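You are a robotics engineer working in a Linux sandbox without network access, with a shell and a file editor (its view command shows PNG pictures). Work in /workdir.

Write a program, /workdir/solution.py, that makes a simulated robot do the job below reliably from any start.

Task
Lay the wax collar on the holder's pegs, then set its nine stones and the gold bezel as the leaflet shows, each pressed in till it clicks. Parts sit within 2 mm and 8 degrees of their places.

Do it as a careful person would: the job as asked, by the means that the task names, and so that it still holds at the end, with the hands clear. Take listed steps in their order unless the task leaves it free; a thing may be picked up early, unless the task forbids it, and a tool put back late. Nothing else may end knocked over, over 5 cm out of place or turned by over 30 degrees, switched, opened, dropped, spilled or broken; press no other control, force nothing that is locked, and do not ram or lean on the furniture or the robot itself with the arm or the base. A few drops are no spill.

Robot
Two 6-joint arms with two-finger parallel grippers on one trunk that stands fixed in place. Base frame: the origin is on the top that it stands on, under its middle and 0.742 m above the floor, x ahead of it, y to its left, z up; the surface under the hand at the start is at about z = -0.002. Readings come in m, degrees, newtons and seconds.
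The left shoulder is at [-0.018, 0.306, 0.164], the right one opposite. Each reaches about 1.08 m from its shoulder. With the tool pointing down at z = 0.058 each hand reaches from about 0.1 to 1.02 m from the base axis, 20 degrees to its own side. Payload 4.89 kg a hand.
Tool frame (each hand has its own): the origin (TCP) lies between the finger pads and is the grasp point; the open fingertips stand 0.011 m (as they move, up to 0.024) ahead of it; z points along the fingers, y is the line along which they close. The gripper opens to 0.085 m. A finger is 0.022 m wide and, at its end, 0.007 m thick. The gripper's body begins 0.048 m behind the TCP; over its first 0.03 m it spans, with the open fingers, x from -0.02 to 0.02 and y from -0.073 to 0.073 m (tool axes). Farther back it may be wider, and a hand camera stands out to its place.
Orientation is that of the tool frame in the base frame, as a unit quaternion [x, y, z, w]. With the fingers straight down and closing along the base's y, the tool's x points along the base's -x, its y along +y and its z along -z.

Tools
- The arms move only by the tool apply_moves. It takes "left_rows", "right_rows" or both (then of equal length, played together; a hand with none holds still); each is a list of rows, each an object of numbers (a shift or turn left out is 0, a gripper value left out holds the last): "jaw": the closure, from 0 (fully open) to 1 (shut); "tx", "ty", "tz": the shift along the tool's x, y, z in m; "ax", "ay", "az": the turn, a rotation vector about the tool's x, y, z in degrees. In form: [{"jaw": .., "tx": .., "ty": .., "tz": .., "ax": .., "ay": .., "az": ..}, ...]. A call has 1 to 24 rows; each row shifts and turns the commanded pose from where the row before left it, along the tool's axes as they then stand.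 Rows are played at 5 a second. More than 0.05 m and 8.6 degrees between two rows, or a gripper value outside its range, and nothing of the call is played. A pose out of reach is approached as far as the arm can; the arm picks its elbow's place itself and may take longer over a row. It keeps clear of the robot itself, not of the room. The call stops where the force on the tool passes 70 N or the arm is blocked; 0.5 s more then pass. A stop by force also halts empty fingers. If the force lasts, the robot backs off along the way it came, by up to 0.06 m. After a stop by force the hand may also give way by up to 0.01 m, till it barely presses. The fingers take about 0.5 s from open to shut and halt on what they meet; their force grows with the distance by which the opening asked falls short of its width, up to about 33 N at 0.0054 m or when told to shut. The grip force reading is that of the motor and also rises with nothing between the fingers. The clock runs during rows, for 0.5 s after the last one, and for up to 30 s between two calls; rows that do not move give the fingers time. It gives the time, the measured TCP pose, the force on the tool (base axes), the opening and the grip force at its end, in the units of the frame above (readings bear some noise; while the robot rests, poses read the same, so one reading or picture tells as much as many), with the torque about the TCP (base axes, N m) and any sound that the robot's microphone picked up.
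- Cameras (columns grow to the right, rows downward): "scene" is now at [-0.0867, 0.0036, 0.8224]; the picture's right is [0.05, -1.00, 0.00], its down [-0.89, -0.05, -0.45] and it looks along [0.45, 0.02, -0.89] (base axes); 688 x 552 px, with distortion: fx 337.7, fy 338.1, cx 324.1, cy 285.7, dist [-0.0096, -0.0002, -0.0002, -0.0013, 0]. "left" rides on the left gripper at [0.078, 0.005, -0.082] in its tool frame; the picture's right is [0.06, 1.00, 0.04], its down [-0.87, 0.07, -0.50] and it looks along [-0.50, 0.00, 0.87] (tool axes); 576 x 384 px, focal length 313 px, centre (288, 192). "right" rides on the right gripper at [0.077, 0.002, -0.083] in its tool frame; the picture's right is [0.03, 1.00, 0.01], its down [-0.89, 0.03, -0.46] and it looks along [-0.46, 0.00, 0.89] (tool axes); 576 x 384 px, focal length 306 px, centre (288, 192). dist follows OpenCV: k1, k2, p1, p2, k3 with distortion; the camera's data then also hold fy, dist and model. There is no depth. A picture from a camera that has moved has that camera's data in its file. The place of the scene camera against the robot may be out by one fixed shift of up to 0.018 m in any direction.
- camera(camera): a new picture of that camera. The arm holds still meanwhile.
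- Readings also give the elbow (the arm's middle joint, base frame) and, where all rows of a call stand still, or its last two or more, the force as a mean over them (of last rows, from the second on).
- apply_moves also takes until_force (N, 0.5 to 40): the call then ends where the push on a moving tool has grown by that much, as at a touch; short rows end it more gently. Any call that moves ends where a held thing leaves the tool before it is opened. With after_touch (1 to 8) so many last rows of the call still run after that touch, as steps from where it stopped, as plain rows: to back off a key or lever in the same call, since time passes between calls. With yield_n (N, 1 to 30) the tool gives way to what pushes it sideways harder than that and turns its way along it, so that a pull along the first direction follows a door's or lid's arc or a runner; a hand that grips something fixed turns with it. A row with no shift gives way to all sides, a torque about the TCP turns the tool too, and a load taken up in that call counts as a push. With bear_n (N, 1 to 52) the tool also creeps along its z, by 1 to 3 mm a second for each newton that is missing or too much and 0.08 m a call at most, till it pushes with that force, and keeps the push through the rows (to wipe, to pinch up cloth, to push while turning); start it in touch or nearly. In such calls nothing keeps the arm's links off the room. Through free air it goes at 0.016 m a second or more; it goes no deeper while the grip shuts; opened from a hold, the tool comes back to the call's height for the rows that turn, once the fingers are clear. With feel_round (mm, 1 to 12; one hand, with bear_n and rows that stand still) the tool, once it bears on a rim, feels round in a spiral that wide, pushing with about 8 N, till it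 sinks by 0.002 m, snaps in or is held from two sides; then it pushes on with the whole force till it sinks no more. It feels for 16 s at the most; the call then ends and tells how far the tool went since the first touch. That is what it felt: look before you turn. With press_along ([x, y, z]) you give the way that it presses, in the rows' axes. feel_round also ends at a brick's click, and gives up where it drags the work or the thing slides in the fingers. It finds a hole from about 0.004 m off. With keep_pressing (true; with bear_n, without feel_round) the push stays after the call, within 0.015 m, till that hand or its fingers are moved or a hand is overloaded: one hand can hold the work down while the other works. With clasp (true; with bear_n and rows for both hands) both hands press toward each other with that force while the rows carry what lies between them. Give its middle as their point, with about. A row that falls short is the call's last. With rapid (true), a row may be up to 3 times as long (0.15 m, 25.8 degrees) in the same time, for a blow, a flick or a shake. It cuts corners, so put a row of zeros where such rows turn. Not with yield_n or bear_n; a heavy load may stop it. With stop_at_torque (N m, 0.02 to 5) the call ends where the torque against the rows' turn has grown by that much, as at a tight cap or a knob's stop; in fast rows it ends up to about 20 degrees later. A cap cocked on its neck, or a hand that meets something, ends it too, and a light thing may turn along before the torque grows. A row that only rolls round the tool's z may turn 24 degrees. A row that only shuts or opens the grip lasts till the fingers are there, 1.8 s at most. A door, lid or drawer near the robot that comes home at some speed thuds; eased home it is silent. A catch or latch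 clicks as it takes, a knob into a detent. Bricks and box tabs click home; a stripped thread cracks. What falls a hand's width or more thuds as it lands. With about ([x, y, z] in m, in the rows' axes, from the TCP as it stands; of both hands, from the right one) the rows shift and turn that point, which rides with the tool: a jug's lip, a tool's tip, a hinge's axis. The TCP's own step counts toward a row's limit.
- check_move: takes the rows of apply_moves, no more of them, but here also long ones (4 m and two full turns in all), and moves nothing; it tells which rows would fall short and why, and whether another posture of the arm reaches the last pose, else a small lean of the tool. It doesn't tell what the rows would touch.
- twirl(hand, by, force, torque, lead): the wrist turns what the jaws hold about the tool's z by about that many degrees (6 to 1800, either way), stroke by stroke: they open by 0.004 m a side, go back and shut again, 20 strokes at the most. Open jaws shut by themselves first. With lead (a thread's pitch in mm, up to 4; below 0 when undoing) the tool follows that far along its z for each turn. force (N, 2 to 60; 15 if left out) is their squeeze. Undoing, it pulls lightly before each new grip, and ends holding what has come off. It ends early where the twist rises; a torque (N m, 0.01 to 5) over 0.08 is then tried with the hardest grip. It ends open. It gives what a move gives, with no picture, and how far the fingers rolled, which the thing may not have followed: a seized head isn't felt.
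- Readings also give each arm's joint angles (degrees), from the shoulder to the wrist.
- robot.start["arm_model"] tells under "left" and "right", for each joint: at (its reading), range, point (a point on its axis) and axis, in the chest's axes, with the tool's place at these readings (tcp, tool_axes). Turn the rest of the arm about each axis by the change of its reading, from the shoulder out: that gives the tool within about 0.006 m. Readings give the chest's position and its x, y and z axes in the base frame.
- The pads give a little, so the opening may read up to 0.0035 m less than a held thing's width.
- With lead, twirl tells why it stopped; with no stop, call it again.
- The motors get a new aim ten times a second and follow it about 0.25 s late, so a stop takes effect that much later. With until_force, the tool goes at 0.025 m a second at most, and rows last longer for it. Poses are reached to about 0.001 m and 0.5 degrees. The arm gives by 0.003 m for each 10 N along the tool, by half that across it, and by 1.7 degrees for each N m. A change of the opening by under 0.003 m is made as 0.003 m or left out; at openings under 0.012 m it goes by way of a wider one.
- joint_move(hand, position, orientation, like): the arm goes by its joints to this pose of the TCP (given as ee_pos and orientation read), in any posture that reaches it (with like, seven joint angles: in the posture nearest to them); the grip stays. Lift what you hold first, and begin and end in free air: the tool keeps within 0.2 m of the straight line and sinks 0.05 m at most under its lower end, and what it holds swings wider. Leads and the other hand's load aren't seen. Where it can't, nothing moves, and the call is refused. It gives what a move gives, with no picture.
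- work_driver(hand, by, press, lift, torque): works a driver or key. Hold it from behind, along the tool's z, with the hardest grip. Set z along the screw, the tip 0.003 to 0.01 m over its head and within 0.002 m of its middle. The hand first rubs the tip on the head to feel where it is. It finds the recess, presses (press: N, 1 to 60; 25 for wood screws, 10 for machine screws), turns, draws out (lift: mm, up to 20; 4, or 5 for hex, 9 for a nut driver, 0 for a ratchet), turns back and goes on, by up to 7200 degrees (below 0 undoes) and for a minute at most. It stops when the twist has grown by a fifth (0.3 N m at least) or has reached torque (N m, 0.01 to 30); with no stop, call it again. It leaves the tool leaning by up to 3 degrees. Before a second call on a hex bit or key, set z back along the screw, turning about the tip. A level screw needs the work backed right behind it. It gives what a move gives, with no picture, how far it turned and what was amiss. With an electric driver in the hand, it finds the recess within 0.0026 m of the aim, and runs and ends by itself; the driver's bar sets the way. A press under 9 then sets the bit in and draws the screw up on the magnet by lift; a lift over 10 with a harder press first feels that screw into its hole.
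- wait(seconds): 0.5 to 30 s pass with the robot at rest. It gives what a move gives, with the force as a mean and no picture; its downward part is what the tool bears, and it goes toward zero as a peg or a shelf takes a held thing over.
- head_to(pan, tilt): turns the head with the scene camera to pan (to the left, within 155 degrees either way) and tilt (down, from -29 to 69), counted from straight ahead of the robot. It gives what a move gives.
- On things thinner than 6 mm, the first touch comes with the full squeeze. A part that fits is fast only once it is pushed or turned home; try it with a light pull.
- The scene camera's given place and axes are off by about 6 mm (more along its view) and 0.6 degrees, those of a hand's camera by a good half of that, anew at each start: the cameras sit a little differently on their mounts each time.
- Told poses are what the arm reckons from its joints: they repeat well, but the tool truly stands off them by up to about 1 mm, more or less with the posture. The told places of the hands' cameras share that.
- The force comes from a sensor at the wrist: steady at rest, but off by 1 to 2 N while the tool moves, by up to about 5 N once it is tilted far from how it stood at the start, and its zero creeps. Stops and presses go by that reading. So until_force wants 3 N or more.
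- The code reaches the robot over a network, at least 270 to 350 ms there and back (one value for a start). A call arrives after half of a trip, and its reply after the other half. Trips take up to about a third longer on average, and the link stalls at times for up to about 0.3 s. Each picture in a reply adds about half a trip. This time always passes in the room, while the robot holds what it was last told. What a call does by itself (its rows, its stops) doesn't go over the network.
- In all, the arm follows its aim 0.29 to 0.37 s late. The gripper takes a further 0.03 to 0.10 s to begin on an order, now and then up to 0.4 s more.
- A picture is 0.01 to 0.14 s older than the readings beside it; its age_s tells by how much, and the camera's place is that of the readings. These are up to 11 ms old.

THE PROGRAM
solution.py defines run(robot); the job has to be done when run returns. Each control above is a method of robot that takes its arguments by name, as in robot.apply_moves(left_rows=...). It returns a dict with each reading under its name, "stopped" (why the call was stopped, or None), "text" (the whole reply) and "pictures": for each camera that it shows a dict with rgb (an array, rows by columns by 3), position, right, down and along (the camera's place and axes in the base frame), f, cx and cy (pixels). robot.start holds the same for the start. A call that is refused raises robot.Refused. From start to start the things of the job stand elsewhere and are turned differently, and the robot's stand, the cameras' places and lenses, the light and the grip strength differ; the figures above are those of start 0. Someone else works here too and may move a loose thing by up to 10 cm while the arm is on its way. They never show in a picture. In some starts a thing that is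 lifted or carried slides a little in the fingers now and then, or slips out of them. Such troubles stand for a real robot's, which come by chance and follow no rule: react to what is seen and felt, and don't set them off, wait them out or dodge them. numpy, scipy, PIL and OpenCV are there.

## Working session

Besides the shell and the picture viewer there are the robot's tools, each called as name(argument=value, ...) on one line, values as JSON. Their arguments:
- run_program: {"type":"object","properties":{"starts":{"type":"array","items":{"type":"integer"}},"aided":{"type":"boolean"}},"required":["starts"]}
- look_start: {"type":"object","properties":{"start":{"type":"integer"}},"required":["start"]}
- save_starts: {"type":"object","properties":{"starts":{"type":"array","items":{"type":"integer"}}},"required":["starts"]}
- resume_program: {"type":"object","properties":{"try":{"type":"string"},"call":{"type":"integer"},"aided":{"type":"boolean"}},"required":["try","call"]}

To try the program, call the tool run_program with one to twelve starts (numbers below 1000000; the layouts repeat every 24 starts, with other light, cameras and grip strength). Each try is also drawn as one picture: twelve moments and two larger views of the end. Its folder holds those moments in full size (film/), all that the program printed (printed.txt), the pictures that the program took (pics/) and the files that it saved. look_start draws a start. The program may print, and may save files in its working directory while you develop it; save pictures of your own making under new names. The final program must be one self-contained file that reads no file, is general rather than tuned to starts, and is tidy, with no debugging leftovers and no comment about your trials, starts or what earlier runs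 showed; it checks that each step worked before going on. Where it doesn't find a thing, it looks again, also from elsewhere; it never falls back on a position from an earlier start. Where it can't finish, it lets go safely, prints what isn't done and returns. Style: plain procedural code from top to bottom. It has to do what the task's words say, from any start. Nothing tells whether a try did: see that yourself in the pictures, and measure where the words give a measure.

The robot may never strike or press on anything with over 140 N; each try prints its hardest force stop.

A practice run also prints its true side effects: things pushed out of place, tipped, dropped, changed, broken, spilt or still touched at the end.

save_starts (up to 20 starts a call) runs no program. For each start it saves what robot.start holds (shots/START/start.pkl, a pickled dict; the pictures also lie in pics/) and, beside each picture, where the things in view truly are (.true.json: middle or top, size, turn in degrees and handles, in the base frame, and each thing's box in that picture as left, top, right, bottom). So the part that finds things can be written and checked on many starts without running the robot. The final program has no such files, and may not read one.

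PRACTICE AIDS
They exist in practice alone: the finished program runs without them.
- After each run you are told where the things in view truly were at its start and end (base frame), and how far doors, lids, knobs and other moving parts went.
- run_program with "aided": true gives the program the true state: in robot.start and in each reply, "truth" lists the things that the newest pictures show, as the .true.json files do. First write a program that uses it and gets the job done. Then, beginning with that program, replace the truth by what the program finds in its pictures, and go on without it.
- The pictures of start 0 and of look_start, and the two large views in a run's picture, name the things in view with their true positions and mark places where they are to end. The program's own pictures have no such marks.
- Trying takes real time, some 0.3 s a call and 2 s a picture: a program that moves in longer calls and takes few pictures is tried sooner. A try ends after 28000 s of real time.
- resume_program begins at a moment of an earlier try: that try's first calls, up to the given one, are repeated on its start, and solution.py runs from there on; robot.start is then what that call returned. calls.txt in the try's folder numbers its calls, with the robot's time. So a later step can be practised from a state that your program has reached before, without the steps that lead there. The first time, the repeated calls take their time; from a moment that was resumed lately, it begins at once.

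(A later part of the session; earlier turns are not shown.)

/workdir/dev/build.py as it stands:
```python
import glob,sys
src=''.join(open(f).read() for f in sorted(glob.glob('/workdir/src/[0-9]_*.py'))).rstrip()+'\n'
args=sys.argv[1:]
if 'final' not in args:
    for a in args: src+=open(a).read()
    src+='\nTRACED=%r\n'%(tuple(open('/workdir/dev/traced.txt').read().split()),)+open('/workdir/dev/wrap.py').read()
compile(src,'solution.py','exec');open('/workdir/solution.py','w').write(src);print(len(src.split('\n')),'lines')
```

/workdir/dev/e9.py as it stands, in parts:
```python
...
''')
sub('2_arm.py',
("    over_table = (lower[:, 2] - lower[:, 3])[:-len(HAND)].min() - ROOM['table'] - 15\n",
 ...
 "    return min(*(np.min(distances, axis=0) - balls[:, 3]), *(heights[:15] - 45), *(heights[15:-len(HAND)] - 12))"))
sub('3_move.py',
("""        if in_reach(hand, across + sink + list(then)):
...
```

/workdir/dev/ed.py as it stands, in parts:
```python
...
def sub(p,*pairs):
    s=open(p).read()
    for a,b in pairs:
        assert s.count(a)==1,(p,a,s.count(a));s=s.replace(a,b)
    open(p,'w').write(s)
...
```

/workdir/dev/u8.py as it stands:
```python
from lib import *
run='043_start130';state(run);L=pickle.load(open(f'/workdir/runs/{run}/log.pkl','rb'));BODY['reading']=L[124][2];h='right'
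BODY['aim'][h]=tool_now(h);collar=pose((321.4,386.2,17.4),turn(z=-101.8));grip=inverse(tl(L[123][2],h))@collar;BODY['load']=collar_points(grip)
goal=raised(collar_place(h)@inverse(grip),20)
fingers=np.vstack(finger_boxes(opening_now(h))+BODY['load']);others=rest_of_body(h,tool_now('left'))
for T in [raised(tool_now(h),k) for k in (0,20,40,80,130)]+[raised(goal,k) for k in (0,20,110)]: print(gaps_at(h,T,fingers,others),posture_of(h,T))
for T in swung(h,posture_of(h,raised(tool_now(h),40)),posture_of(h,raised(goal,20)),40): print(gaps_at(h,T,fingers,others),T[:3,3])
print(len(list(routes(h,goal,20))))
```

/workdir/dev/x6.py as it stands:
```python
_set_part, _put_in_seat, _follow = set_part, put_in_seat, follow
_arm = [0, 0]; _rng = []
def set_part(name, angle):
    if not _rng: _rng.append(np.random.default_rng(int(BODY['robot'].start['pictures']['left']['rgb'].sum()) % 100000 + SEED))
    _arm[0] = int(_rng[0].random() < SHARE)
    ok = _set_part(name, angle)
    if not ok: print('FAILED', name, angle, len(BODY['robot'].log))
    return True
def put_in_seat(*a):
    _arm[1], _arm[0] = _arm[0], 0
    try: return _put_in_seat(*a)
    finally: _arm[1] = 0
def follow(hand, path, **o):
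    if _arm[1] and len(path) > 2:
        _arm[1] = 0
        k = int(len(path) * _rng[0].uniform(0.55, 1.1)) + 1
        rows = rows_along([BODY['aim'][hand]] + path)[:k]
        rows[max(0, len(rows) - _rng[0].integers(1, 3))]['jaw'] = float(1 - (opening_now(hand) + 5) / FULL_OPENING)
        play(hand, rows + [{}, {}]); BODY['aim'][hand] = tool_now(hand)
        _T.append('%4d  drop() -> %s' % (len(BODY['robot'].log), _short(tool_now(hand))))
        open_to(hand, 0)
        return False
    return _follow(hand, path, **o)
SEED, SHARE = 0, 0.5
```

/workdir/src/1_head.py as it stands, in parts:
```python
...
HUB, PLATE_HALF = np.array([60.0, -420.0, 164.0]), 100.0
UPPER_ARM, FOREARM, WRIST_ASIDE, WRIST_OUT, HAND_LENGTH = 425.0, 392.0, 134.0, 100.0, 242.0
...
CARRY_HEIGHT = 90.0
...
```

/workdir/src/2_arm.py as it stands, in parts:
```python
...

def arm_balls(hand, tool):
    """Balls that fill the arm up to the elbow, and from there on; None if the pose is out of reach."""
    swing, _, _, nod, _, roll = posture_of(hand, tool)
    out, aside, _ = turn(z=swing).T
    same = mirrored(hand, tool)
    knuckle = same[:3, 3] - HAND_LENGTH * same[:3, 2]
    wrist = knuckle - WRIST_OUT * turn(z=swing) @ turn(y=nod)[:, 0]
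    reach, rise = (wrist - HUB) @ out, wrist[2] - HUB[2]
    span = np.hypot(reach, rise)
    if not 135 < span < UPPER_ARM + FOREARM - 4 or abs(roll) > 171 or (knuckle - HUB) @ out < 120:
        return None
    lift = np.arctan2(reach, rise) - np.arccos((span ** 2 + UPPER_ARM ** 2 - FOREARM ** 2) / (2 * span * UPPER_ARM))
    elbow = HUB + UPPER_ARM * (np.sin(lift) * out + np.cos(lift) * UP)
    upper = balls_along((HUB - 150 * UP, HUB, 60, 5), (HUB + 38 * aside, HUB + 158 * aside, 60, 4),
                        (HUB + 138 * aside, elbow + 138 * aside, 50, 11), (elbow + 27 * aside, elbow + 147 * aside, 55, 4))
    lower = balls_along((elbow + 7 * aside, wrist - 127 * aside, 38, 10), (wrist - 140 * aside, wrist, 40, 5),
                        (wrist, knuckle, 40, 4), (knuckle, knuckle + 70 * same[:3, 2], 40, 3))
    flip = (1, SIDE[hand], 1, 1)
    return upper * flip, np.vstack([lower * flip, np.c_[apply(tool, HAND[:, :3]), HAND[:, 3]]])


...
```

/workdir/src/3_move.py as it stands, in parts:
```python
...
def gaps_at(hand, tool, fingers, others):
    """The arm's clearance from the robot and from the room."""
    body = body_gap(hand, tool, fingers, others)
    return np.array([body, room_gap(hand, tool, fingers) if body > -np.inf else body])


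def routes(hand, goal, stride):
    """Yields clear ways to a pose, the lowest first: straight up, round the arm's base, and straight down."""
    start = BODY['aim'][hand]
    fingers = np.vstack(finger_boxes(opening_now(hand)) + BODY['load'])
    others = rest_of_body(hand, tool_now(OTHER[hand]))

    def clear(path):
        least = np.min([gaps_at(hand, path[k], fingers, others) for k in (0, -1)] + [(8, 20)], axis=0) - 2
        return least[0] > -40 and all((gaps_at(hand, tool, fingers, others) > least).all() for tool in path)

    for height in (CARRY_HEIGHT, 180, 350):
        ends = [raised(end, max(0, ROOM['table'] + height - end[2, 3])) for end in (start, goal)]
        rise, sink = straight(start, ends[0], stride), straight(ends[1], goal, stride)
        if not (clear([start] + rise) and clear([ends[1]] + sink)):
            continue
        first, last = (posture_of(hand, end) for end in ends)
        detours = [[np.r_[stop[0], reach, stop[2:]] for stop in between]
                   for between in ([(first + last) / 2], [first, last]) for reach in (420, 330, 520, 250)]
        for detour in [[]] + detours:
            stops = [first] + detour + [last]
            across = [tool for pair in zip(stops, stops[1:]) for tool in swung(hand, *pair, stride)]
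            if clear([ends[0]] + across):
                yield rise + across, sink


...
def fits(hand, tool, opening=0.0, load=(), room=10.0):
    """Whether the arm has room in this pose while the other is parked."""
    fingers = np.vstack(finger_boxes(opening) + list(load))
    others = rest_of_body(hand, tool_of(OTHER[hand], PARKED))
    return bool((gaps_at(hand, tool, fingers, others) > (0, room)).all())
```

```bash
cd /workdir/dev; cat > e.py <<'E'
from ed import *
sub('2_arm.py',('''def arm_balls(hand, tool):
    """Balls that fill the arm up to the elbow, and from there on; None if the pose is out of reach."""''','''def arm_balls(hand, tool, spare=0.0):
    """Balls that fill the arm up to the elbow, and from there on; None unless it reaches with this much to spare."""'''),
('''    if not 135 < span < UPPER_ARM + FOREARM - 4 or abs(roll) > 171 or (knuckle - HUB) @ out < 120:
''','''    if min(span / 3 - 43, UPPER_ARM + FOREARM - span - 2, 173 - abs(roll), (knuckle - HUB) @ out / 3 - 38) < spare:
'''))
sub('3_move.py',('''    for height in (CARRY_HEIGHT, 180, 350):
''','''    if arm_balls(hand, goal, 1.0) is None:
        return
    for height in (CARRY_HEIGHT, 180, 350):
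'''),
('''    return bool((gaps_at(hand, tool, fingers, others) > (0, room)).all())''','''    return bool((gaps_at(hand, tool, fingers, others) > (0, room)).all() and arm_balls(hand, tool, 2.0))'''))
E
python e.py; python u8.py | tail -1; cat dig.py drops.py | head -90; python drops.py '036_*' '042_*' '043_*' | cut -c1-250
```

```text
7
"""one line per attempt"""
import re,sys,glob
def go(d):
    out=[];cur=''
    for l in open(d+'/trace.txt'):
        m=re.match(r' *(\d+) +(\w+)\((.*?)\)(?: -> (.*?))?(?: \| (.*))?$',l.rstrip())
        if not m: continue
        n,f,a,r,st=m.groups();r=r or '';st=st or ''
        if ') -> ' in l: a=l[l.index('(')+1:l.index(') -> ')];r=l[l.index(') -> ')+5:].split(' | ')[0].strip()
        snd=''.join(' *'+s.upper() for s in ('snap','pop','thud','crack','click') if ' '+s in st)
        mt=re.search(r'match:([0-9.]+)',r)
        if f in('set_part','lay_collar','measure_holder','check_seats'): out.append(cur);cur='%s %s'%(n,a.replace(' stone','')[:16] if f=='set_part' else f[:8]+' '+a[:1])
        elif f=='drop': cur+=' DROP'+n
        elif f=='sweep': cur+=' SWEEP'
        elif f=='check_sighting': cur+=' [%s'%(r[1:2].upper() if r!='None' else '-')
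        elif f=='locate_part': cur+=' f'+mt[1][1:]+('' if ' t0.0' in r else '/T'+re.search(r' t(\d+)',r)[1])
        elif f=='fit_outline': cur+=' '+mt[1][1:]+(' s'+re.search(r'scale:(\S+)',r)[1]+' '+r[7:r.index(' t0')] if 'holder' in a else '')
        elif f=='take_part': cur+=' take'+(r.split(' y')[0]+'>'+('t'+r.split(' t')[1][:-3] if float(r.split(' t')[1][:-1])>2 else '') if r!='None' else '-FAIL')
        elif f=='lower_until_touch': cur+=' h'+'%.1f'%float(r or 99)
        elif f=='grip_as_seen':
            d_=float(r[1:].split()[0])-float(a[a.index('<')+1:].split()[0]) if r.startswith('<') else 99
            if abs(d_)>.1: cur+=' SLID%.1f'%d_
        elif f=='push': cur+=' p'
        elif f=='feel_for_seat': cur+=' FEEL'
        elif f in('press_home','put_down','carry_collar','take_collar','grip_lightly','locate_collar'): cur+=' '+{'press_home':'top','put_down':'PUTDOWN','carry_collar':'carry'+a[0],'grip_lightly':'light','take_collar':'take'+a[0],'locate_collar':'loc'+a[0]}[f]+('-FAIL' if r in('False','None') else '')
        elif f=='put_in_seat': cur+=' seat'+('-FAIL' if r=='False' else '')
        elif f=='travel' and r=='False': cur+=' X' if not cur.endswith('X') else 'X'
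        if 'limit' in st or 'blocked' in st: cur+=' !STOP%s'%n
        if 'left the' in st or 'leaves' in st or 'slip' in st: cur+=' !LOST%s'%n
        cur+=snd
    print('==',d);print('\n'.join(x for x in out+[cur] if x.strip()!='SWEEP' and (ALL or re.search(r'FAIL|FEEL|PUT|SLID|POP|X|!|SWEEP|\[-|/T|THUD|CRACK|top',x))))
ALL='-a' in sys.argv
for a in sys.argv[1:]:
    for d in sorted(glob.glob('/workdir/runs/'+a),key=lambda d:int(d.split('start')[-1])): go(d)
from lib import *
for d in sorted(sum((glob.glob('/workdir/runs/'+a) for a in sys.argv[1:]),[])):
    try: L=pickle.load(open(d+'/log.pkl','rb'))
    except Exception: continue
    if len(L[0])!=3 or not os.path.exists(d+'/trace.txt'): continue
    tr=[(int(l.split()[0]),l.split('(')[1].split(')')[0]) for l in open(d+'/trace.txt') if ' set_part(' in l or ' lay_collar(' in l]
    for i,(n,kw,r) in enumerate(L):
        if isinstance(r,dict) and 'left the tool' in str(r.get('stopped')) and tr:
            h='left' if 'left_rows' in kw else 'right';nm=[b for a,b in tr if a<=i][-1]
            key={'gold':'bezel'}.get(nm.split()[0],' '.join(nm.split()[:-1])) if nm[0]!='<' else 'collar'
            ok=lambda t:t['name']==key or key in('bezel','collar') and key in t['name']
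            old={tuple(t['centre']) for l in L[:i] if isinstance(l[2],dict) for t in l[2].get('truth') or [] if ok(t)}
            new=next(((t['centre'],t['tilt']) for l in L[i:] if l[0]=='camera' for t in l[2].get('truth') or [] if ok(t) and tuple(t['centre']) not in old),None)
            prev=[l for l in L[:i] if l[0]=='apply_moves'][-1][2]
            print(d[14:],i,nm,'from',(tl(prev,h)[:3,3]).round(),'at',tl(r,h)[:3,3].round(),r['stopped'][11:17],'of',len(kw[h+'_rows']),r.get('heard'),new)
042_start104 187 gold bezel 0.00 from [227.  39.  58.] at [226.  39.  59.] row 7  of 9 None ([0.228, 0.039, 0.031], 0)
042_start109 172 gold bezel 0.00 from [270.  12.  57.] at [269.  12.  72.] row 3  of 6 None ([0.27, 0.012, 0.03], 0)
042_start113 344 small oval stone -37.45 from [274.  35.  60.] at [273.  35.  73.] row 3  of 6 None ([0.298, -0.02, 0.035], 0)
042_start115 328 round stone -53.70 from [ 324. -422.   47.] at [ 361. -236.   84.] row 15 of 24 None ([0.358, -0.248, 0.005], 141)
042_start115 360 round stone -53.70 from [ 379. -167.   26.] at [ 378. -167.   52.] row 6  of 6 None ([0.392, -0.139, -0.001], 0)
043_start121 359 small round stone -68.80 from [273. -51.  87.] at [202. -34.  87.] row 12 of 19 None ([0.439, -0.895, 0.003], 136)
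043_start125 259 small oval stone 37.45 from [ 123. -188.   52.] at [236. -82.  89.] row 9  of 16 None None
043_start129 159 gold bezel 0.00 from [ 461. -439.   47.] at [ 435. -182.   85.] row 16 of 24 None ([0.443, -0.217, -0.002], 0)
043_start129 220 square stone 20.20 from [ 231. -130.   48.] at [266. -84.  85.] row 6  of 12 None ([0.25, -0.119, 0.0], 0)
043_start130 226 gold bezel 0.00 from [236. 140.  65.] at [236. 139.  79.] row 3  of 6 None ([0.236, 0.14, 0.037], 0)
043_start143 193 gold bezel 0.00 from [293.  90.  62.] at [293.  90.  74.] row 3  of 6 None ([0.293, 0.09, 0.035], 0)
043_start143 424 small round stone -68.80 from [ 324. -332.   53.] at [ 386. -188.   90.] row 9  of 24 None ([0.374, -0.226, 0.011], 90)
```

```bash
cd /workdir/dev; sed -i 's/opening_now(hand) + 5/opening_now(hand) + 9/; s/SEED, SHARE = 0, 0.5/SEED, SHARE = 1, 0.35/' x6.py; python build.py x6.py; cat dr2.py
```

```text
1656 lines
"""each drop of a stress run: where the part went, and what followed"""
from lib import *
import re
for d in sorted(sum((glob.glob('/workdir/runs/'+a) for a in sys.argv[1:]),[]),key=lambda d:int(d.split('start')[-1])):
    L=pickle.load(open(d+'/log.pkl','rb'));state(d[14:]);T=open(d+'/trace.txt').read().split('\n');nm=None
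    sp=[(int(l.split()[0]),l.split('(')[1].split(')')[0],l.split('-> ')[-1]) for l in T if ' set_part(' in l]+[(len(L),'','')]
    failed={int(l.split()[-1]) for l in open(d+'/printed.txt') if l.startswith('FAILED')}
    drops=[int(l.split()[0]) for l in T if ' drop(' in l]+[i for i,l in enumerate(L) if isinstance(l[2],dict) and 'left the tool' in str(l[2].get('stopped'))]
    for i in sorted(drops):
        k=max([j for j,s in enumerate(sp) if s[0]<=i] or [-1])
        if k<0: print(d[14:],i,'collar');continue
        nm=sp[k][1];key={'gold':'beaded bezel'}.get(nm.split()[0],' '.join(nm.split()[:-1]))
        old={tuple(t['centre']) for l in L[:i] if isinstance(l[2],dict) for t in l[2].get('truth') or [] if t['name']==key}
        new=next(((t['centre'],t['tilt']) for l in L[i:] if l[0]=='camera' for t in l[2].get('truth') or [] if t['name']==key and min(length(np.subtract(t['centre'],o)) for o in old)>.004),None)
        r=[l for l in L[:i+1] if l[0]=='apply_moves'][-1];h='left' if 'left_rows' in r[1] else 'right';p=tl(r[2],h)[:3,3]
        H=inverse(ROOM['holder'][h])
        print(d[23:],i,nm[:11],'FAIL' if sp[k+1][0] in failed else 'ok',sp[k+1][0]-i,'at',apply(H,p)[:2].round(),*(('to',apply(H,np.array(new[0])*1e3).round(),'tilt',new[1],'d',length((np.array(new[0])*1e3-p)[:2]).round()) if new else ()))
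```

run_program(starts=[131,132,133,134,135,136,137,138,139,140], aided=true)

```text
start 131: the program ran to its end; ended at 1776 s after 806 calls; force stops 12, the hardest at 192 N; side effects: none; picture: runs/044_start131/film.png
truly, at the start (base frame, m): large oval stone middle [0.464, -0.355, 0.005], turned -93.0 degrees; square stone middle [0.309, -0.27, 0.01], turned -132.0 degrees; square stone middle [0.126, -0.018, 0.004], turned -44.0 degrees; small oval stone middle [0.387, -0.1, 0.004], turned -59.0 degrees; round stone middle [0.373, -0.352, 0.007], turned 22.0 degrees; round stone middle [0.396, -0.023, 0.004], turned -64.0 degrees; small round stone middle [0.49, -0.18, 0.004], turned -140.0 degrees; small round stone middle [0.106, -0.299, 0.004], turned 10.0 degrees; beaded bezel middle [0.173, -0.068, 0.003], turned 104.0 degrees; leaflet middle [0.552, 0.075, 0.134], turned -82.0 degrees; shellac jar middle [0.623, -0.362, 0.051], turned -40.0 degrees; stone sorting board middle [0.299, -0.253, 0.002], turned -90.0 degrees; talc jar middle [0.662, -0.701, 0.051], turned -52.0 degrees
truly, at the end (base frame, m): wax collar model middle [0.294, 0.016, 0.031], turned -87.0 degrees; large oval stone middle [0.262, 0.014, 0.037], turned -87.0 degrees; square stone middle [0.269, -0.017, 0.037], turned -177.0 degrees; square stone middle [0.265, 0.045, 0.037], turned -87.0 degrees; small oval stone middle [0.283, -0.039, 0.037], turned -88.0 degrees; small oval stone middle [0.277, 0.069, 0.037], turned 93.0 degrees; round stone middle [0.301, -0.056, 0.037], turned -157.0 degrees; round stone middle [0.294, 0.088, 0.037], turned -162.0 degrees; small round stone middle [0.322, -0.067, 0.037], turned 157.0 degrees; small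 round stone middle [0.313, 0.1, 0.037], turned -25.0 degrees; beaded bezel middle [0.262, 0.014, 0.035], turned 93.0 degrees; leaflet middle [0.552, 0.075, 0.134], turned -82.0 degrees; model rest middle [0.15, 0.21, 0.006], turned -114.0 degrees; stone sorting board middle [0.277, -0.284, 0.002], turned -93.0 degrees
The collar is laid and all parts are in.
VERDICT ok [1.9 0.2 0. ]
calls 806 pictures 120 snaps 10 clock 1775.5 cpu 101

start 132: the program ran to its end; ended at 1184 s after 587 calls; force stops 0; side effects: none; picture: runs/044_start132/film.png
truly, at the start (base frame, m): wax collar model middle [0.334, 0.238, 0.01], turned 85.0 degrees; large oval stone middle [0.332, -0.317, 0.005], turned -93.0 degrees; square stone middle [0.201, -0.061, -0.002], turned 119.0 degrees; square stone middle [0.166, -0.063, -0.002], turned 101.0 degrees; small oval stone middle [0.381, -0.044, -0.002], turned -18.0 degrees; small oval stone middle [0.499, -0.229, -0.002], turned 52.0 degrees; round stone middle [0.313, -0.415, -0.002], turned 104.0 degrees; small round stone middle [0.357, -0.335, 0.004], turned -164.0 degrees; small round stone middle [0.39, -0.1, -0.002], turned 170.0 degrees; beaded bezel middle [0.334, -0.159, -0.004], turned 152.0 degrees; leaflet middle [0.545, 0.039, 0.132], turned -84.0 degrees; shellac jar middle [0.64, -0.521, 0.043], turned -91.0 degrees; stone sorting board middle [0.291, -0.296, -0.004], turned -85.0 degrees; talc jar middle [0.59, -0.802, 0.043], turned -78.0 degrees
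truly, at the end (base frame, m): wax collar model middle [0.298, -0.005, 0.025], turned -91.0 degrees; large oval stone middle [0.266, -0.005, 0.031], turned -92.0 degrees; square stone middle [0.272, 0.026, 0.03], turned 179.0 degrees; square stone middle [0.271, -0.036, 0.03], turned 179.0 degrees; small oval stone middle [0.286, 0.049, 0.03], turned -90.0 degrees; small oval stone middle [0.283, -0.06, 0.03], turned -91.0 degrees; round stone middle [0.304, 0.067, 0.03], turned 154.0 degrees; round stone middle [0.3, -0.078, 0.03], turned 32.0 degrees; small round stone middle [0.321, -0.09, 0.03], turned 129.0 degrees; small round stone middle [0.325, 0.078, 0.03], turned -170.0 degrees; beaded bezel middle [0.266, -0.005, 0.029], turned -92.0 degrees; leaflet middle [0.545, 0.039, 0.132], turned -84.0 degrees; model rest middle [0.326, 0.236, 0.0], turned -91.0 degrees; stone sorting board middle [0.291, -0.296, -0.004], turned -85.0 degrees
The collar is laid and all parts are in.
VERDICT ok [2.1 0.5 0. ]
calls 587 pictures 104 snaps 10 clock 1183.7 cpu 88

start 133: the program ran to its end; ended at 1806 s after 900 calls; force stops 1, the hardest at 70 N; side effects: none; picture: runs/044_start133/film.png
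truly, at the start (base frame, m): wax collar model middle [0.214, 0.294, 0.01], turned -84.0 degrees; large oval stone middle [0.136, 0.017, -0.001], turned -108.0 degrees; square stone middle [0.352, -0.134, -0.002], turned 158.0 degrees; square stone middle [0.185, 0.023, -0.002], turned 116.0 degrees; small oval stone middle [0.114, -0.108, -0.002], turned 81.0 degrees; small oval stone middle [0.204, -0.045, -0.002], turned -146.0 degrees; round stone middle [0.229, -0.139, -0.002], turned -129.0 degrees; round stone middle [0.393, -0.127, -0.002], turned 11.0 degrees; small round stone middle [0.217, -0.107, -0.002], turned -148.0 degrees; small round stone middle [0.431, -0.238, -0.002], turned 139.0 degrees; beaded bezel middle [0.588, -0.233, -0.003], turned -123.0 degrees; leaflet middle [0.559, 0.042, 0.118], turned -77.0 degrees; shellac jar middle [0.652, -0.377, 0.041], turned -133.0 degrees; stone sorting board middle [0.321, -0.278, -0.004], turned -94.0 degrees
truly, at the end (base frame, m): wax collar model middle [0.303, 0.012, 0.025], turned -89.0 degrees; large oval stone middle [0.27, 0.012, 0.032], turned -90.0 degrees; square stone middle [0.275, 0.043, 0.031], turned -179.0 degrees; square stone middle [0.277, -0.02, 0.031], turned 91.0 degrees; small oval stone middle [0.287, 0.068, 0.031], turned 91.0 degrees; small oval stone middle [0.29, -0.044, 0.031], turned 92.0 degrees; round stone middle [0.309, -0.061, 0.031], turned -134.0 degrees; round stone middle [0.305, 0.086, 0.031], turned 81.0 degrees; small round stone middle [0.326, 0.099, 0.031], turned 43.0 degrees; small round stone middle [0.33, -0.073, 0.031], turned -91.0 degrees; beaded bezel middle [0.27, 0.012, 0.03], turned -88.0 degrees; leaflet middle [0.56, 0.041, 0.118],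 turned -77.0 degrees; model rest middle [0.363, 0.262, -0.001], turned -45.0 degrees; stone sorting board middle [0.321, -0.278, -0.004], turned -94.0 degrees
The collar is laid and all parts are in.
VERDICT [('round stone', -53.7, [3.0, 0.0, 0.0])] [2.1 0.2 0. ]
calls 900 pictures 189 snaps 11 clock 1804.8 cpu 113

start 134: the program ran to its end; ended at 831 s after 408 calls; force stops 0; side effects: none; picture: runs/044_start134/film.png
truly, at the start (base frame, m): wax collar model middle [0.269, 0.409, 0.013], turned -109.0 degrees; large oval stone middle [0.443, -0.258, 0.002], turned -174.0 degrees; square stone middle [0.152, 0.173, 0.001], turned -51.0 degrees; small oval stone middle [0.424, -0.143, 0.001], turned 123.0 degrees; round stone middle [0.085, -0.059, 0.001], turned -102.0 degrees; round stone middle [0.155, 0.094, 0.001], turned 79.0 degrees; beaded bezel middle [0.543, -0.077, 0.0], turned 171.0 degrees; leaflet middle [0.519, 0.215, 0.134], turned -100.0 degrees; shellac jar middle [0.565, -0.344, 0.047], turned -113.0 degrees; stone sorting board middle [0.275, -0.158, -0.001], turned -93.0 degrees; model rest middle [0.265, 0.411, 0.003], turned -90.0 degrees; stone paper carton middle [0.599, 0.583, 0.033], turned -109.0 degrees
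truly, at the end (base frame, m): wax collar model middle [0.255, 0.106, 0.028], turned -89.0 degrees; large oval stone middle [0.222, 0.105, 0.035], turned -89.0 degrees; square stone middle [0.228, 0.074, 0.034], turned -89.0 degrees; square stone middle [0.227, 0.137, 0.034], turned 91.0 degrees; small oval stone middle [0.241, 0.051, 0.034], turned 90.0 degrees; small oval stone middle [0.24, 0.161, 0.034], turned -87.0 degrees; round stone middle [0.258, 0.179, 0.034], turned -65.0 degrees; round stone middle [0.259, 0.033, 0.034], turned 134.0 degrees; small round stone middle [0.278, 0.191, 0.034], turned 121.0 degrees; small round stone middle [0.28, 0.021, 0.034], turned -173.0 degrees; beaded bezel middle [0.222, 0.105, 0.033], turned -88.0 degrees; leaflet middle [0.519, 0.215, 0.134], turned -100.0 degrees; stone sorting board middle [0.276, -0.159, -0.001], turned -93.0 degrees; model rest middle [0.269, 0.41, 0.003], turned -90.0 degrees
The collar is laid and all parts are in.
VERDICT ok [1.9 0.3 0. ]
calls 408 pictures 75 snaps 10 clock 830.7 cpu 64

start 135: the program ran to its end; ended at 1648 s after 1056 calls; force stops 0; side effects: none; picture: runs/044_start135/film.png
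truly, at the start (base frame, m): wax collar model middle [0.188, 0.187, 0.017], turned -119.0 degrees; large oval stone middle [0.111, -0.168, 0.006], turned 82.0 degrees; square stone middle [0.359, -0.372, 0.011], turned 35.0 degrees; square stone middle [0.458, -0.241, 0.005], turned 126.0 degrees; small oval stone middle [0.464, -0.3, 0.011], turned -100.0 degrees; round stone middle [0.339, -0.536, 0.005], turned 36.0 degrees; beaded bezel middle [0.48, -0.505, 0.004], turned 87.0 degrees; leaflet middle [0.508, 0.056, 0.127], turned -81.0 degrees; rubber pad middle [0.445, -0.916, 0.016], turned -92.0 degrees; double mould frame middle [0.291, -1.057, 0.009], turned -136.0 degrees; rubber bed middle [0.51, -1.016, 0.006], turned -88.0 degrees
truly, at the end (base frame, m): 
FAILED small oval stone -37.45 390
Traceback (most recent call last):
  File "solution.py", line 1625, in g
    try: r = f(*a, **k)
             ~^^^^^^^^^
  File "solution.py", line 884, in sweep
    use_hand(hand)
    ~~~~~~~~^^^^^^
  File "solution.py", line 846, in use_hand
    raise RuntimeError(f'the {OTHER[hand]} arm cannot be taken out of the way')
RuntimeError: the left arm cannot be taken out of the way

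Stopped: the left arm cannot be taken out of the way
Not done: round stone, small round stone, small round stone
VERDICT [('large oval stone', 0.0, [99, 99, 99]), ('gold bezel', 0.0, [99, 99, 99]), ('square stone', 20.2, [99, 99, 99])] [0 0 0]
calls 1056 pictures 173 snaps 6 clock 1541.0 cpu 123

start 136: the program ran to its end; ended at 1694 s after 821 calls; force stops 0; side effects: none; picture: runs/044_start136/film.png
truly, at the start (base frame, m): wax collar model middle [0.219, 0.304, 0.014], turned -171.0 degrees; large oval stone middle [0.46, -0.411, 0.003], turned 90.0 degrees; square stone middle [0.435, -0.285, 0.003], turned 117.0 degrees; square stone middle [0.367, -0.14, 0.003], turned -90.0 degrees; small oval stone middle [0.186, -0.024, 0.003], turned 0.0 degrees; round stone middle [0.394, -0.016, 0.003], turned 59.0 degrees; round stone middle [0.388, 0.088, 0.003], turned -18.0 degrees; small round stone middle [0.163, -0.155, 0.003], turned -136.0 degrees; beaded bezel middle [0.272, -0.315, 0.007], turned -92.0 degrees; leaflet middle [0.56, -0.015, 0.137], turned -88.0 degrees; shellac jar middle [0.632, -0.458, 0.049], turned -154.0 degrees; stone sorting board middle [0.33, -0.266, 0.001], turned -90.0 degrees
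truly, at the end (base frame, m): wax collar model middle [0.293, 0.016, 0.029], turned -87.0 degrees; large oval stone middle [0.262, 0.014, 0.035], turned 93.0 degrees; square stone middle [0.266, 0.044, 0.034], turned -177.0 degrees; square stone middle [0.269, -0.016, 0.034], turned -177.0 degrees; small oval stone middle [0.282, -0.038, 0.034], turned 93.0 degrees; small oval stone middle [0.277, 0.068, 0.034], turned 93.0 degrees; round stone middle [0.294, 0.086, 0.034], turned 28.0 degrees; round stone middle [0.3, -0.054, 0.034], turned -67.0 degrees; small round stone middle [0.313, 0.098, 0.034], turned -148.0 degrees; small round stone middle [0.321, -0.064, 0.034], turned 117.0 degrees; beaded bezel middle [0.262, 0.014, 0.033], turned -87.0 degrees; leaflet middle [0.56, -0.015, 0.137], turned -88.0 degrees; stone sorting board middle [0.33, -0.266, 0.001], turned -90.0 degrees; model rest middle [0.206, 0.302, 0.004], turned -134.0 degrees
The collar is laid and all parts are in.
VERDICT ok [2.2 0.  0. ]
calls 821 pictures 137 snaps 10 clock 1693.4 cpu 116

start 137: the program ran to its end; ended at 897 s after 450 calls; force stops 0; side effects: none; picture: runs/044_start137/film.png
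truly, at the start (base frame, m): wax collar model middle [0.242, 0.344, 0.013], turned 117.0 degrees; large oval stone middle [0.224, -0.009, 0.002], turned -20.0 degrees; square stone middle [0.141, -0.143, 0.001], turned -94.0 degrees; square stone middle [0.207, 0.06, 0.001], turned -119.0 degrees; small oval stone middle [0.339, -0.302, 0.001], turned 119.0 degrees; small oval stone middle [0.26, -0.132, 0.001], turned 177.0 degrees; round stone middle [0.147, -0.264, 0.001], turned -124.0 degrees; round stone middle [0.429, 0.069, 0.001], turned -141.0 degrees; small round stone middle [0.231, -0.263, 0.001], turned -49.0 degrees; small round stone middle [0.378, -0.405, 0.001], turned 63.0 degrees; beaded bezel middle [0.446, -0.071, 0.0], turned 24.0 degrees; leaflet middle [0.582, 0.123, 0.138], turned -81.0 degrees; stone sorting board middle [0.44, -0.267, -0.001], turned -87.0 degrees; shellac jar middle [0.686, -0.296, 0.047], turned -137.0 degrees
truly, at the end (base frame, m): wax collar model middle [0.307, 0.038, 0.029], turned -84.0 degrees; large oval stone middle [0.274, 0.034, 0.036], turned -83.0 degrees; square stone middle [0.276, 0.066, 0.035], turned -173.0 degrees; square stone middle [0.283, 0.003, 0.035], turned 6.0 degrees; small oval stone middle [0.287, 0.092, 0.035], turned 96.0 degrees; small oval stone middle [0.299, -0.02, 0.035], turned 97.0 degrees; round stone middle [0.303, 0.112, 0.035], turned -81.0 degrees; round stone middle [0.319, -0.036, 0.035], turned 159.0 degrees; small round stone middle [0.323, 0.126, 0.035], turned -105.0 degrees; small round stone middle [0.341, -0.046, 0.035], turned 19.0 degrees; beaded bezel middle [0.274, 0.034, 0.033], turned 97.0 degrees; leaflet middle [0.582, 0.123, 0.138], turned -81.0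 degrees; stone sorting board middle [0.44, -0.267, -0.001], turned -87.0 degrees; model rest middle [0.247, 0.34, 0.003], turned -69.0 degrees
The collar is laid and all parts are in.
VERDICT ok [1.4 0.5 0. ]
calls 450 pictures 83 snaps 10 clock 896.0 cpu 63

start 138: the program ran to its end; ended at 507 s after 229 calls; force stops 1, the hardest at 131 N; side effects: none; picture: runs/044_start138/film.png
truly, at the start (base frame, m): wax collar model middle [0.321, 0.337, 0.015], turned -93.0 degrees; large oval stone middle [0.46, -0.252, 0.004], turned 45.0 degrees; square stone middle [0.366, -0.02, 0.004], turned -86.0 degrees; square stone middle [0.378, -0.331, 0.004], turned -127.0 degrees; small oval stone middle [0.097, -0.242, 0.004], turned -164.0 degrees; small oval stone middle [0.115, 0.107, 0.004], turned 9.0 degrees; beaded bezel middle [0.444, -0.196, 0.002], turned -83.0 degrees; shellac jar middle [0.613, -0.364, 0.048], turned -46.0 degrees; leaflet middle [0.523, 0.099, 0.13], turned -101.0 degrees; talc jar middle [0.568, -0.671, 0.048], turned -70.0 degrees; stone sorting board middle [0.281, -0.208, 0.001], turned -101.0 degrees
truly, at the end (base frame, m): 
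Traceback (most recent call last):
  File "solution.py", line 1625, in g
    try: r = f(*a, **k)
             ~^^^^^^^^^
  File "solution.py", line 884, in sweep
    use_hand(hand)
    ~~~~~~~~^^^^^^
  File "solution.py", line 846, in use_hand
    raise RuntimeError(f'the {OTHER[hand]} arm cannot be taken out of the way')
RuntimeError: the right arm cannot be taken out of the way

Stopped: the right arm cannot be taken out of the way
Not done: large oval stone, gold bezel, square stone, square stone, small oval stone, small oval stone, round stone, round stone, small round stone, small round stone
Traceback (most recent call last):
  File "solution.py", line 1625, in g
    try: r = f(*a, **k)
             ~^^^^^^^^^
  File "solution.py", line 861, in look_at
    use_hand(hand)
    ~~~~~~~~^^^^^^
  File "solution.py", line 846, in use_hand
    raise RuntimeError(f'the {OTHER[hand]} arm cannot be taken out of the way')
RuntimeError: the right arm cannot be taken out of the way

the right arm cannot be taken out of the way
VERDICT [('large oval stone', 0.0, [99, 99, 99]), ('gold bezel', 0.0, [99, 99, 99]), ('square stone', 20.2, [99, 99, 99])] [0 0 0]
calls 229 pictures 49 snaps 0 clock 506.0 cpu 68

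start 139: the program ran to its end; ended at 994 s after 886 calls; force stops 0; side effects: the hand isn't clear of collar stone5; picture: runs/044_start139/film.png
truly, at the start (base frame, m): wax collar model middle [0.233, 0.314, 0.01], turned -88.0 degrees; large oval stone middle [0.437, -0.337, -0.001], turned -168.0 degrees; square stone middle [0.285, -0.259, 0.005], turned 178.0 degrees; square stone middle [0.504, -0.204, -0.001], turned 62.0 degrees; small oval stone middle [0.361, -0.3, 0.005], turned -99.0 degrees; round stone middle [0.42, -0.416, -0.001], turned -141.0 degrees; round stone middle [0.323, -0.422, -0.001], turned 43.0 degrees; small round stone middle [0.513, -0.273, -0.001], turned 17.0 degrees; small round stone middle [0.429, -0.239, -0.001], turned -4.0 degrees; beaded bezel middle [0.381, -0.125, -0.003], turned 69.0 degrees; leaflet middle [0.517, 0.087, 0.127], turned -83.0 degrees; shellac jar middle [0.635, -0.362, 0.045], turned -149.0 degrees; stone sorting board middle [0.318, -0.242, -0.004], turned -94.0 degrees; talc jar middle [0.654, -0.732, 0.045], turned -141.0 degrees
truly, at the end (base frame, m): wax collar model middle [0.272, 0.006, 0.026], turned -86.0 degrees; large oval stone middle [0.24, 0.003, 0.032], turned -87.0 degrees; square stone middle [0.243, 0.035, 0.031], turned -177.0 degrees; square stone middle [0.247, -0.027, 0.031], turned 94.0 degrees; small oval stone middle [0.254, 0.059, 0.031], turned -87.0 degrees; small oval stone middle [0.261, -0.05, 0.031], turned -88.0 degrees; round stone middle [0.147, -0.057, -0.001], turned 26.0 degrees; round stone middle [0.323, -0.422, -0.001], turned 43.0 degrees; small round stone middle [0.513, -0.273, -0.001], turned 17.0 degrees; small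 round stone middle [0.429, -0.239, -0.001], turned -4.0 degrees; beaded bezel middle [0.24, 0.003, 0.03], turned 94.0 degrees; stone sorting board middle [0.318, -0.242, -0.004], turned -94.0 degrees; model rest middle [0.233, 0.315, 0.0], turned -85.0 degrees; leaflet middle [0.517, 0.087, 0.127], turned -83.0 degrees
Traceback (most recent call last):
  File "solution.py", line 1625, in g
    try: r = f(*a, **k)
             ~^^^^^^^^^
  File "solution.py", line 884, in sweep
    use_hand(hand)
    ~~~~~~~~^^^^^^
  File "solution.py", line 846, in use_hand
    raise RuntimeError(f'the {OTHER[hand]} arm cannot be taken out of the way')
RuntimeError: the left arm cannot be taken out of the way

Stopped: the left arm cannot be taken out of the way
Not done: round stone, round stone, small round stone, small round stone
VERDICT [('round stone', 53.7, [135.0, 32.0, 0.0]), ('round stone', -53.7, [184.0, 32.0, 0.0]), ('small round stone', 68.8, [205.0, 32.0, 0.0])] [1.3 0.2 0. ]
calls 886 pictures 71 snaps 6 clock 857.8 cpu 79

start 140: the program ran to its end; ended at 1347 s after 662 calls; force stops 0; side effects: none; picture: runs/044_start140/film.png
truly, at the start (base frame, m): wax collar model middle [0.229, 0.268, 0.002], turned 106.0 degrees; large oval stone middle [0.41, -0.068, -0.004], turned -88.0 degrees; square stone middle [0.196, -0.059, -0.004], turned 24.0 degrees; square stone middle [0.332, -0.33, 0.002], turned 37.0 degrees; small oval stone middle [0.425, 0.122, -0.004], turned 64.0 degrees; small oval stone middle [0.192, -0.367, -0.004], turned -153.0 degrees; round stone middle [0.369, -0.305, 0.002], turned -55.0 degrees; round stone middle [0.336, -0.132, -0.004], turned 175.0 degrees; small round stone middle [0.169, -0.247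, -0.004], turned 102.0 degrees; small round stone middle [0.082, -0.076, -0.004], turned 50.0 degrees; beaded bezel middle [0.432, 0.041, -0.006], turned 134.0 degrees; leaflet middle [0.581, 0.058, 0.116], turned -92.0 degrees; shellac jar middle [0.667, -0.424, 0.037], turned -142.0 degrees; stone sorting board middle [0.303, -0.283, -0.007], turned -84.0 degrees
truly, at the end (base frame, m): wax collar model middle [0.294, 0.028, 0.023], turned -87.0 degrees; large oval stone middle [0.26, 0.026, 0.03], turned -89.0 degrees; square stone middle [0.268, -0.005, 0.029], turned -87.0 degrees; square stone middle [0.265, 0.059, 0.029], turned -87.0 degrees; small oval stone middle [0.282, -0.029, 0.029], turned 92.0 degrees; small oval stone middle [0.277, 0.083, 0.029], turned -87.0 degrees; round stone middle [0.301, -0.047, 0.029], turned 13.0 degrees; round stone middle [0.294, 0.103, 0.029], turned -99.0 degrees; small round stone middle [0.315, 0.116, 0.029], turned -166.0 degrees; small round stone middle [0.323, -0.058, 0.029], turned -43.0 degrees; beaded bezel middle [0.26, 0.026, 0.028], turned 93.0 degrees; leaflet middle [0.581, 0.058, 0.116], turned -92.0 degrees; model rest middle [0.189, 0.232, -0.003], turned -47.0 degrees; stone sorting board middle [0.303, -0.283, -0.007], turned -84.0 degrees
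The collar is laid and all parts are in.
VERDICT ok [2.1 0.2 0. ]
calls 662 pictures 128 snaps 10 clock 1346.8 cpu 87
```

```bash
cd /workdir/dev; python dr2.py '044_*' | cut -c1-150; for s in 135 138 139; do echo == $s; grep -n "travel(" ../runs/044_start$s/trace.txt | awk '/False/{c++; if(c==1)f=NR; next} {if(c>6)print last; c=0; last=$0} END{print last}' | cut -c1-200; done
```

```text
131 258 small oval  ok 50 at [-36. -63.] to [-174.    0.  -23.] tilt 0 d 151.0
131 453 round stone ok 266 at [-31. -16.] to [ -33. -234.  -22.] tilt 141 d 218.0
132 205 square ston ok 24 at [-31. -86.] to [-31. -85.  26.] tilt 0 d 1.0
132 248 small oval  ok 136 at [101. -56.] to [ 77.  78. -23.] tilt 0 d 136.0
132 451 round stone ok 31 at [ 73. -54.] to [ 73. -54.  26.] tilt 0 d 0.0
132 500 round stone ok 30 at [178.   7.] to [210.  39. -23.] tilt 0 d 45.0
133 234 square ston ok 32 at [ 49. -41.] to [-32. -87.  28.] tilt 0 d 92.0
133 285 small oval  ok 33 at [ 56. -73.] to [ 56. -73.  28.] tilt 0 d 1.0
133 392 small oval  ok 26 at [ -0. -92.]
133 462 round stone ok 24 at [-74. -54.] to [-75. -54.  27.] tilt 0 d 1.0
133 534 small round ok 363 at [-14. -65.] to [ 63.  76. -24.] tilt 0 d 160.0
134 150 gold bezel  ok 42 at [ -1. -91.] to [  1. -91.  25.] tilt 0 d 2.0
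135 172 gold bezel  ok 1 at [ -0. -91.]
135 407 round stone ok 62 at [160. -28.] to [-184.  -26.  -11.] tilt 90 d 344.0
135 738 round stone ok 269 at [-73. -54.]
136 208 square ston ok 29 at [307.  70.] to [-32. -82.  27.] tilt 0 d 371.0
136 256 small oval  ok 56 at [ 53. -70.] to [-178.    4.  -22.] tilt 0 d 242.0
136 357 small oval  ok 102 at [-82. -24.] to [-248.   55.  -22.] tilt 138 d 183.0
136 503 round stone ok 51 at [-71. -51.] to [-149.   48.  -22.] tilt 0 d 126.0
136 572 small round ok 49 at [ 125. -102.] to [142. -68. -22.] tilt 136 d 38.0
136 590 small round ok 31 at [ 127. -104.] to [142. -68. -22.] tilt 136 d 40.0
136 750 small round ok 67 at [-82. -31.] to [-149. -198.  -22.] tilt 90 d 180.0
137 181 square ston ok 30 at [  14. -105.] to [ 33. -88.  27.] tilt 0 d 26.0
137 283 small oval  ok 30 at [-35. -61.] to [-56. -74.  28.] tilt 0 d 25.0
137 412 small round ok 34 at [-52. -29.] to [-87. -35.  27.] tilt 0 d 35.0
138 128 large oval  ok 101 at [ 94. -48.]
139 159 gold bezel  ok 43 at [ 42. -37.] to [65. -1. -7.] tilt 0 d 43.0
139 201 gold bezel  ok 1 at [ -1. -91.]
139 323 round stone ok 511 at [ 73. -55.] to [ 83.  88. -22.] tilt 90 d 143.0
140 155 gold bezel  ok 60 at [ -8. -28.] to [-173.   49.  -26.] tilt 0 d 181.0
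140 156 gold bezel  ok 59 at [ -8. -28.] to [-173.   49.  -26.] tilt 0 d 182.0
140 261 square ston ok 48 at [-12. -73.] to [-160.   45.  -24.] tilt 0 d 189.0
140 471 small round ok 187 at [ 244. -170.] to [ 313. -181.  -24.] tilt 90 d 71.0
== 135
817: 767   travel(left <177.0 -84.1 31.8 y-150.1 t74.0>) -> True | <177.0 -84.1 32.4 y-150.0 t74.1> F[0.3, 2.9, -3.2] op13.2 g77.7  
== 138
236: 220   travel(right <140.0 190.6 25.3 y58.2 t74.0>) -> True | <140.4 190.3 25.7 y58.3 t73.8> F[-1.3, 1.3, 12.6] op24.8 g63.4  
== 139
445: 386   travel(left <144.3 -64.8 29.1 y-108.6 t60.0>) -> True | <144.5 -65.2 29.0 y-108.5 t59.9> F[-0.5, 0.7, -1.3] op13.3 g38.5  
```

```bash
cd /workdir/runs; awk '$1>=765 && $1<=790' 044_start135/trace.txt | cut -c1-210 | head -14; echo; awk '$1>=200 && $1<=226' 044_start138/trace.txt | cut -c1-210 | head -36; echo;  awk '$1>=384 && $1<=400' 044_start139/trace.txt | cut -c1-210 | head -14
```

```text
 765   open_to(left 0) -> None | <318.2 32.4 42.4 y-90.1 t16.9> F[0.5, -0.2, 1.6] op13.2 g77.9  
 766   glide(left <318.5 39.9 67.2 y-90.0 t17.0> 8.00) -> True | <318.8 39.7 66.8 y-90.1 t16.9> F[0.3, 0.0, 0.4] op13.2 g78.0  
 767  put_down(left round stone <-7.9 -0.0 19.7 y-90.1 t16.9>) -> [198.0, -72.0, 5.31]
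 767   travel(left <177.0 -84.1 31.8 y-150.1 t74.0>) -> True | <177.0 -84.1 32.4 y-150.0 t74.1> F[0.3, 2.9, -3.2] op13.2 g77.7  
 770    glide(left <177.0 -84.1 31.8 y-150.1 t74.0>) -> True | <177.0 -84.1 32.4 y-150.0 t74.1> F[0.3, 2.9, -3.2] op13.2 g77.7  
 771   lower_until_touch(left <177.0 -84.1 19.8 y-150.1 t74.0> 5) -> 7.06
 771    glide(left <177.0 -84.1 14.8 y-150.1 t74.0> 1.50 until_force=3) -> False | <177.0 -84.4 26.9 y-150.2 t73.8> F[0.1, 1.7, -4.3] op13.2 g77.7  ): the force on the tool changed by as much as w
 772   open_to(left 21.20) -> None | <177.0 -84.4 27.0 y-150.1 t73.9> F[0.1, 2.8, -3.5] op21.6 g0.1  
 773   glide(left <151.9 -98.6 56.9 y-150.1 t73.9> 8.00) -> False | <163.7 -92.6 44.0 y-150.0 t73.8> F[0.2, 2.7, -3.6] op21.6 g0.1  
 774  check_sighting(round stone [198.0, -72.0, 5.31]) -> None
 774   look_at(left [198.0, -72.0, 5.31] 170 -150.04 15) -> None
 774    open_to(left 0) -> None | <162.8 -92.3 43.8 y-150.2 t73.9> F[0.6, 2.7, -3.5] op0.0 g62.6  
 775    travel(left <145.1 -96.3 75.3 y-150.0 t15.0>) -> False | <162.8 -92.3 43.8 y-150.2 t73.9> F[0.6, 2.7, -3.5] op0.0 g62.6  
 775    travel(left <139.9 -76.8 75.3 y-170.0 t15.0>) -> False | <162.8 -92.3 43.8 y-150.2 t73.9> F[0.6, 2.7, -3.5] op0.0 g62.6  

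 202   locate_part((view view view) large oval stone [277.14, -83.09, 5.98]) -> {pose:<276.9 -89.7 1.4 y59.4 t0.0> scale:1.06 match:0.77 leeway:0}
 202   doming((view view view) large oval stone <276.9 -89.7 1.4 y59.4 t0.0>) -> [2.34, 0.42, 0.35]
 202   look_at(right [277.14, -83.09, 5.98] 165 239.96 -20 (view view view)) -> view
 202    travel(right <264.1 -105.0 96.4 y-120.0 t20.0>) -> True | <264.1 -105.2 96.4 y-119.8 t19.8> F[-0.8, 0.0, -0.1] op0.0 g50.9  
 206   locate_part((view view view view) large oval stone [277.14, -83.09, 5.98]) -> {pose:<277.0 -89.9 1.5 y58.9 t0.0> scale:1.06 match:0.74 leeway:0}
 206   doming((view view view view) large oval stone <277.0 -89.9 1.5 y58.9 t0.0>) -> [2.31, 0.42, 0.35, 0.3]
 206   right_way_up((view view view view) large oval stone {pose:<277.0 -89.9 1.5 y58.9 t0.0> scale:1.06 match:0.74 leeway:0}) -> <277.0 -89.9 10.0 y-121.1 t0.0>
 206    doming((view view view view) large oval stone <277.0 -89.9 1.5 y58.9 t0.0>) -> [2.31, 0.42, 0.35, 0.3]
 206    fit_outline((view view view view) outline <277.0 -89.9 9.8 y-121.1 t0.0>) -> {pose:<277.0 -89.9 10.0 y-121.1 t0.0> scale:1.06 match:0.73}
 206  take_part(right large oval stone <277.0 -89.9 10.0 y-121.1 t0.0> view) -> <2.8 -0.0 18.6 y29.8 t0.2>
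 206   open_to(right 31.48) -> None | <264.1 -105.2 96.3 y-119.8 t19.8> F[-0.7, 0.0, -0.1] op31.9 g0.1  
 207   travel(right <277.0 -92.9 50.4 y-91.1 t0.0>) -> True | <277.0 -93.1 50.1 y-91.5 t0.1> F[-0.7, -0.3, -0.4] op31.9 g0.0  
 210   fit_outline((view) outline <277.0 -89.9 10.0 y-121.1 t0.0>) -> {pose:<277.2 -90.0 10.0 y-121.7 t0.0> scale:1.06 match:0.51}
 210   glide(right <277.1 -93.0 37.4 y-91.7 t0.0> 8.00) -> True | <277.1 -93.2 37.2 y-91.5 t0.2> F[-0.3, -0.7, 0.3] op31.9 g0.1  
 211   lower_until_touch(right <277.1 -93.0 28.4 y-91.7 t0.0> 10) -> -3.26
 211    glide(right <277.1 -93.0 18.4 y-91.7 t0.0> 1.50 until_force=3) -> False | <277.5 -92.8 25.1 y-91.5 t0.2> F[-1.0, -1.0, 0.4] op31.9 g0.2  nd): the force on the tool changed by as much as
 212   height_error(right large oval stone <277.2 -90.0 10.0 y-121.7 t0.0>) -> 0.00
 212   glide(right <277.1 -93.0 28.4 y-91.7 t0.0> 5.00) -> True | <277.4 -92.8 28.5 y-91.9 t0.2> F[-0.8, -0.5, -0.4] op31.9 g0.2  
 213   open_to(right 0) -> None | <277.4 -92.8 28.6 y-91.9 t0.2> F[-0.5, -1.0, 0.1] op24.8 g63.8  
 214   glide(right <277.2 -92.9 53.4 y-91.8 t0.0> 8.00) -> True | <277.1 -93.2 53.4 y-91.9 t0.2> F[-0.6, -0.5, -0.4] op24.8 g63.9  
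 215  put_down(right large oval stone <2.8 -0.0 18.6 y29.8 t0.2>) -> [126.0, 168.0, 3.48]
 215   travel(right <377.5 191.5 25.3 y118.1 t74.0>) -> False | <379.0 195.3 35.2 y118.2 t70.7> F[-0.9, -2.3, 4.4] op24.8 g64.0  d): the force on the tool passed its limit at 13
 219    glide(right <377.5 191.5 25.3 y118.1 t74.0>) -> False | <379.0 195.3 35.2 y118.2 t70.7> F[-0.9, -2.3, 4.4] op24.8 g64.0  d): the force on the tool passed its limit at 13
 220   travel(right <140.0 190.6 25.3 y58.2 t74.0>) -> True | <140.4 190.3 25.7 y58.3 t73.8> F[-1.3, 1.3, 12.6] op24.8 g63.4  
 223    glide(right <140.0 190.6 25.3 y58.2 t74.0>) -> True | <140.4 190.3 25.7 y58.3 t73.8> F[-1.3, 1.3, 12.6] op24.8 g63.4  
 224   lower_until_touch(right <140.0 190.6 13.3 y58.2 t74.0> 5) -> 12.70
 224    glide(right <140.0 190.6 8.3 y58.2 t74.0> 1.50 until_force=3) -> False | <140.3 190.5 26.0 y58.3 t73.8> F[-0.4, 0.8, 1.3] op24.8 g63.7  d): the force on the tool changed by as much as 
 225   open_to(right 32.80) -> None | <140.4 190.8 25.8 y58.4 t73.8> F[-0.8, 0.6, 4.2] op33.2 g0.0  
 226   glide(right <155.2 215.2 56.0 y58.3 t73.9> 8.00) -> False | <151.1 208.0 47.7 y58.3 t74.1> F[-0.1, 0.5, 0.8] op33.2 g0.1  

 384   open_to(left 0) -> None | <387.9 -53.0 20.8 y-108.6 t20.3> F[-0.6, 1.1, -1.2] op13.3 g38.8  
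 385   glide(left <385.2 -61.2 45.7 y-108.4 t20.1> 8.00) -> True | <385.0 -61.5 46.1 y-108.6 t20.3> F[-0.9, 1.6, -1.5] op13.3 g38.4  
 386  put_down(left round stone <-9.7 0.0 19.7 y179.5 t72.0>) -> [150.0, -48.0, -0.97]
 386   travel(left <144.3 -64.8 29.1 y-108.6 t60.0>) -> True | <144.5 -65.2 29.0 y-108.5 t59.9> F[-0.5, 0.7, -1.3] op13.3 g38.5  
 388    glide(left <144.3 -64.8 29.1 y-108.6 t60.0>) -> True | <144.5 -65.2 29.0 y-108.5 t59.9> F[-0.5, 0.7, -1.3] op13.3 g38.5  
 389   lower_until_touch(left <144.3 -64.8 17.1 y-108.6 t60.0> 5) -> -0.51
 389    glide(left <144.3 -64.8 12.1 y-108.6 t60.0> 1.50 until_force=3) -> False | <144.5 -64.7 16.6 y-108.5 t59.9> F[-0.3, 0.0, -1.3] op13.3 g39.0  d): the force on the tool changed by as much as 
 390   open_to(left 21.30) -> None | <144.5 -64.7 16.6 y-108.5 t59.9> F[-0.3, 0.3, -2.1] op22.0 g0.0  
 391   glide(left <136.1 -89.3 46.6 y-108.6 t60.0> 8.00) -> False | <141.3 -72.6 26.5 y-108.5 t59.9> F[-0.7, 1.9, -2.1] op22.0 g0.0  
 392  check_sighting(round stone [150.0, -48.0, -0.97]) -> None
 392   look_at(left [150.0, -48.0, -0.97] 170 -108.49 15) -> None
 392    open_to(left 0) -> None | <142.0 -72.7 26.6 y-108.9 t59.9> F[-1.1, 1.4, -2.2] op0.0 g30.7  
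 393    travel(left <129.4 -107.9 70.8 y-108.5 t15.0>) -> False | <142.0 -72.7 26.6 y-108.9 t59.9> F[-1.1, 1.4, -2.2] op0.0 g30.7  
 397    travel(left <110.2 -97.3 70.8 y-128.5 t15.0>) -> False | <142.0 -72.7 26.6 y-108.9 t59.9> F[-1.1, 1.4, -2.2] op0.0 g30.7  
```

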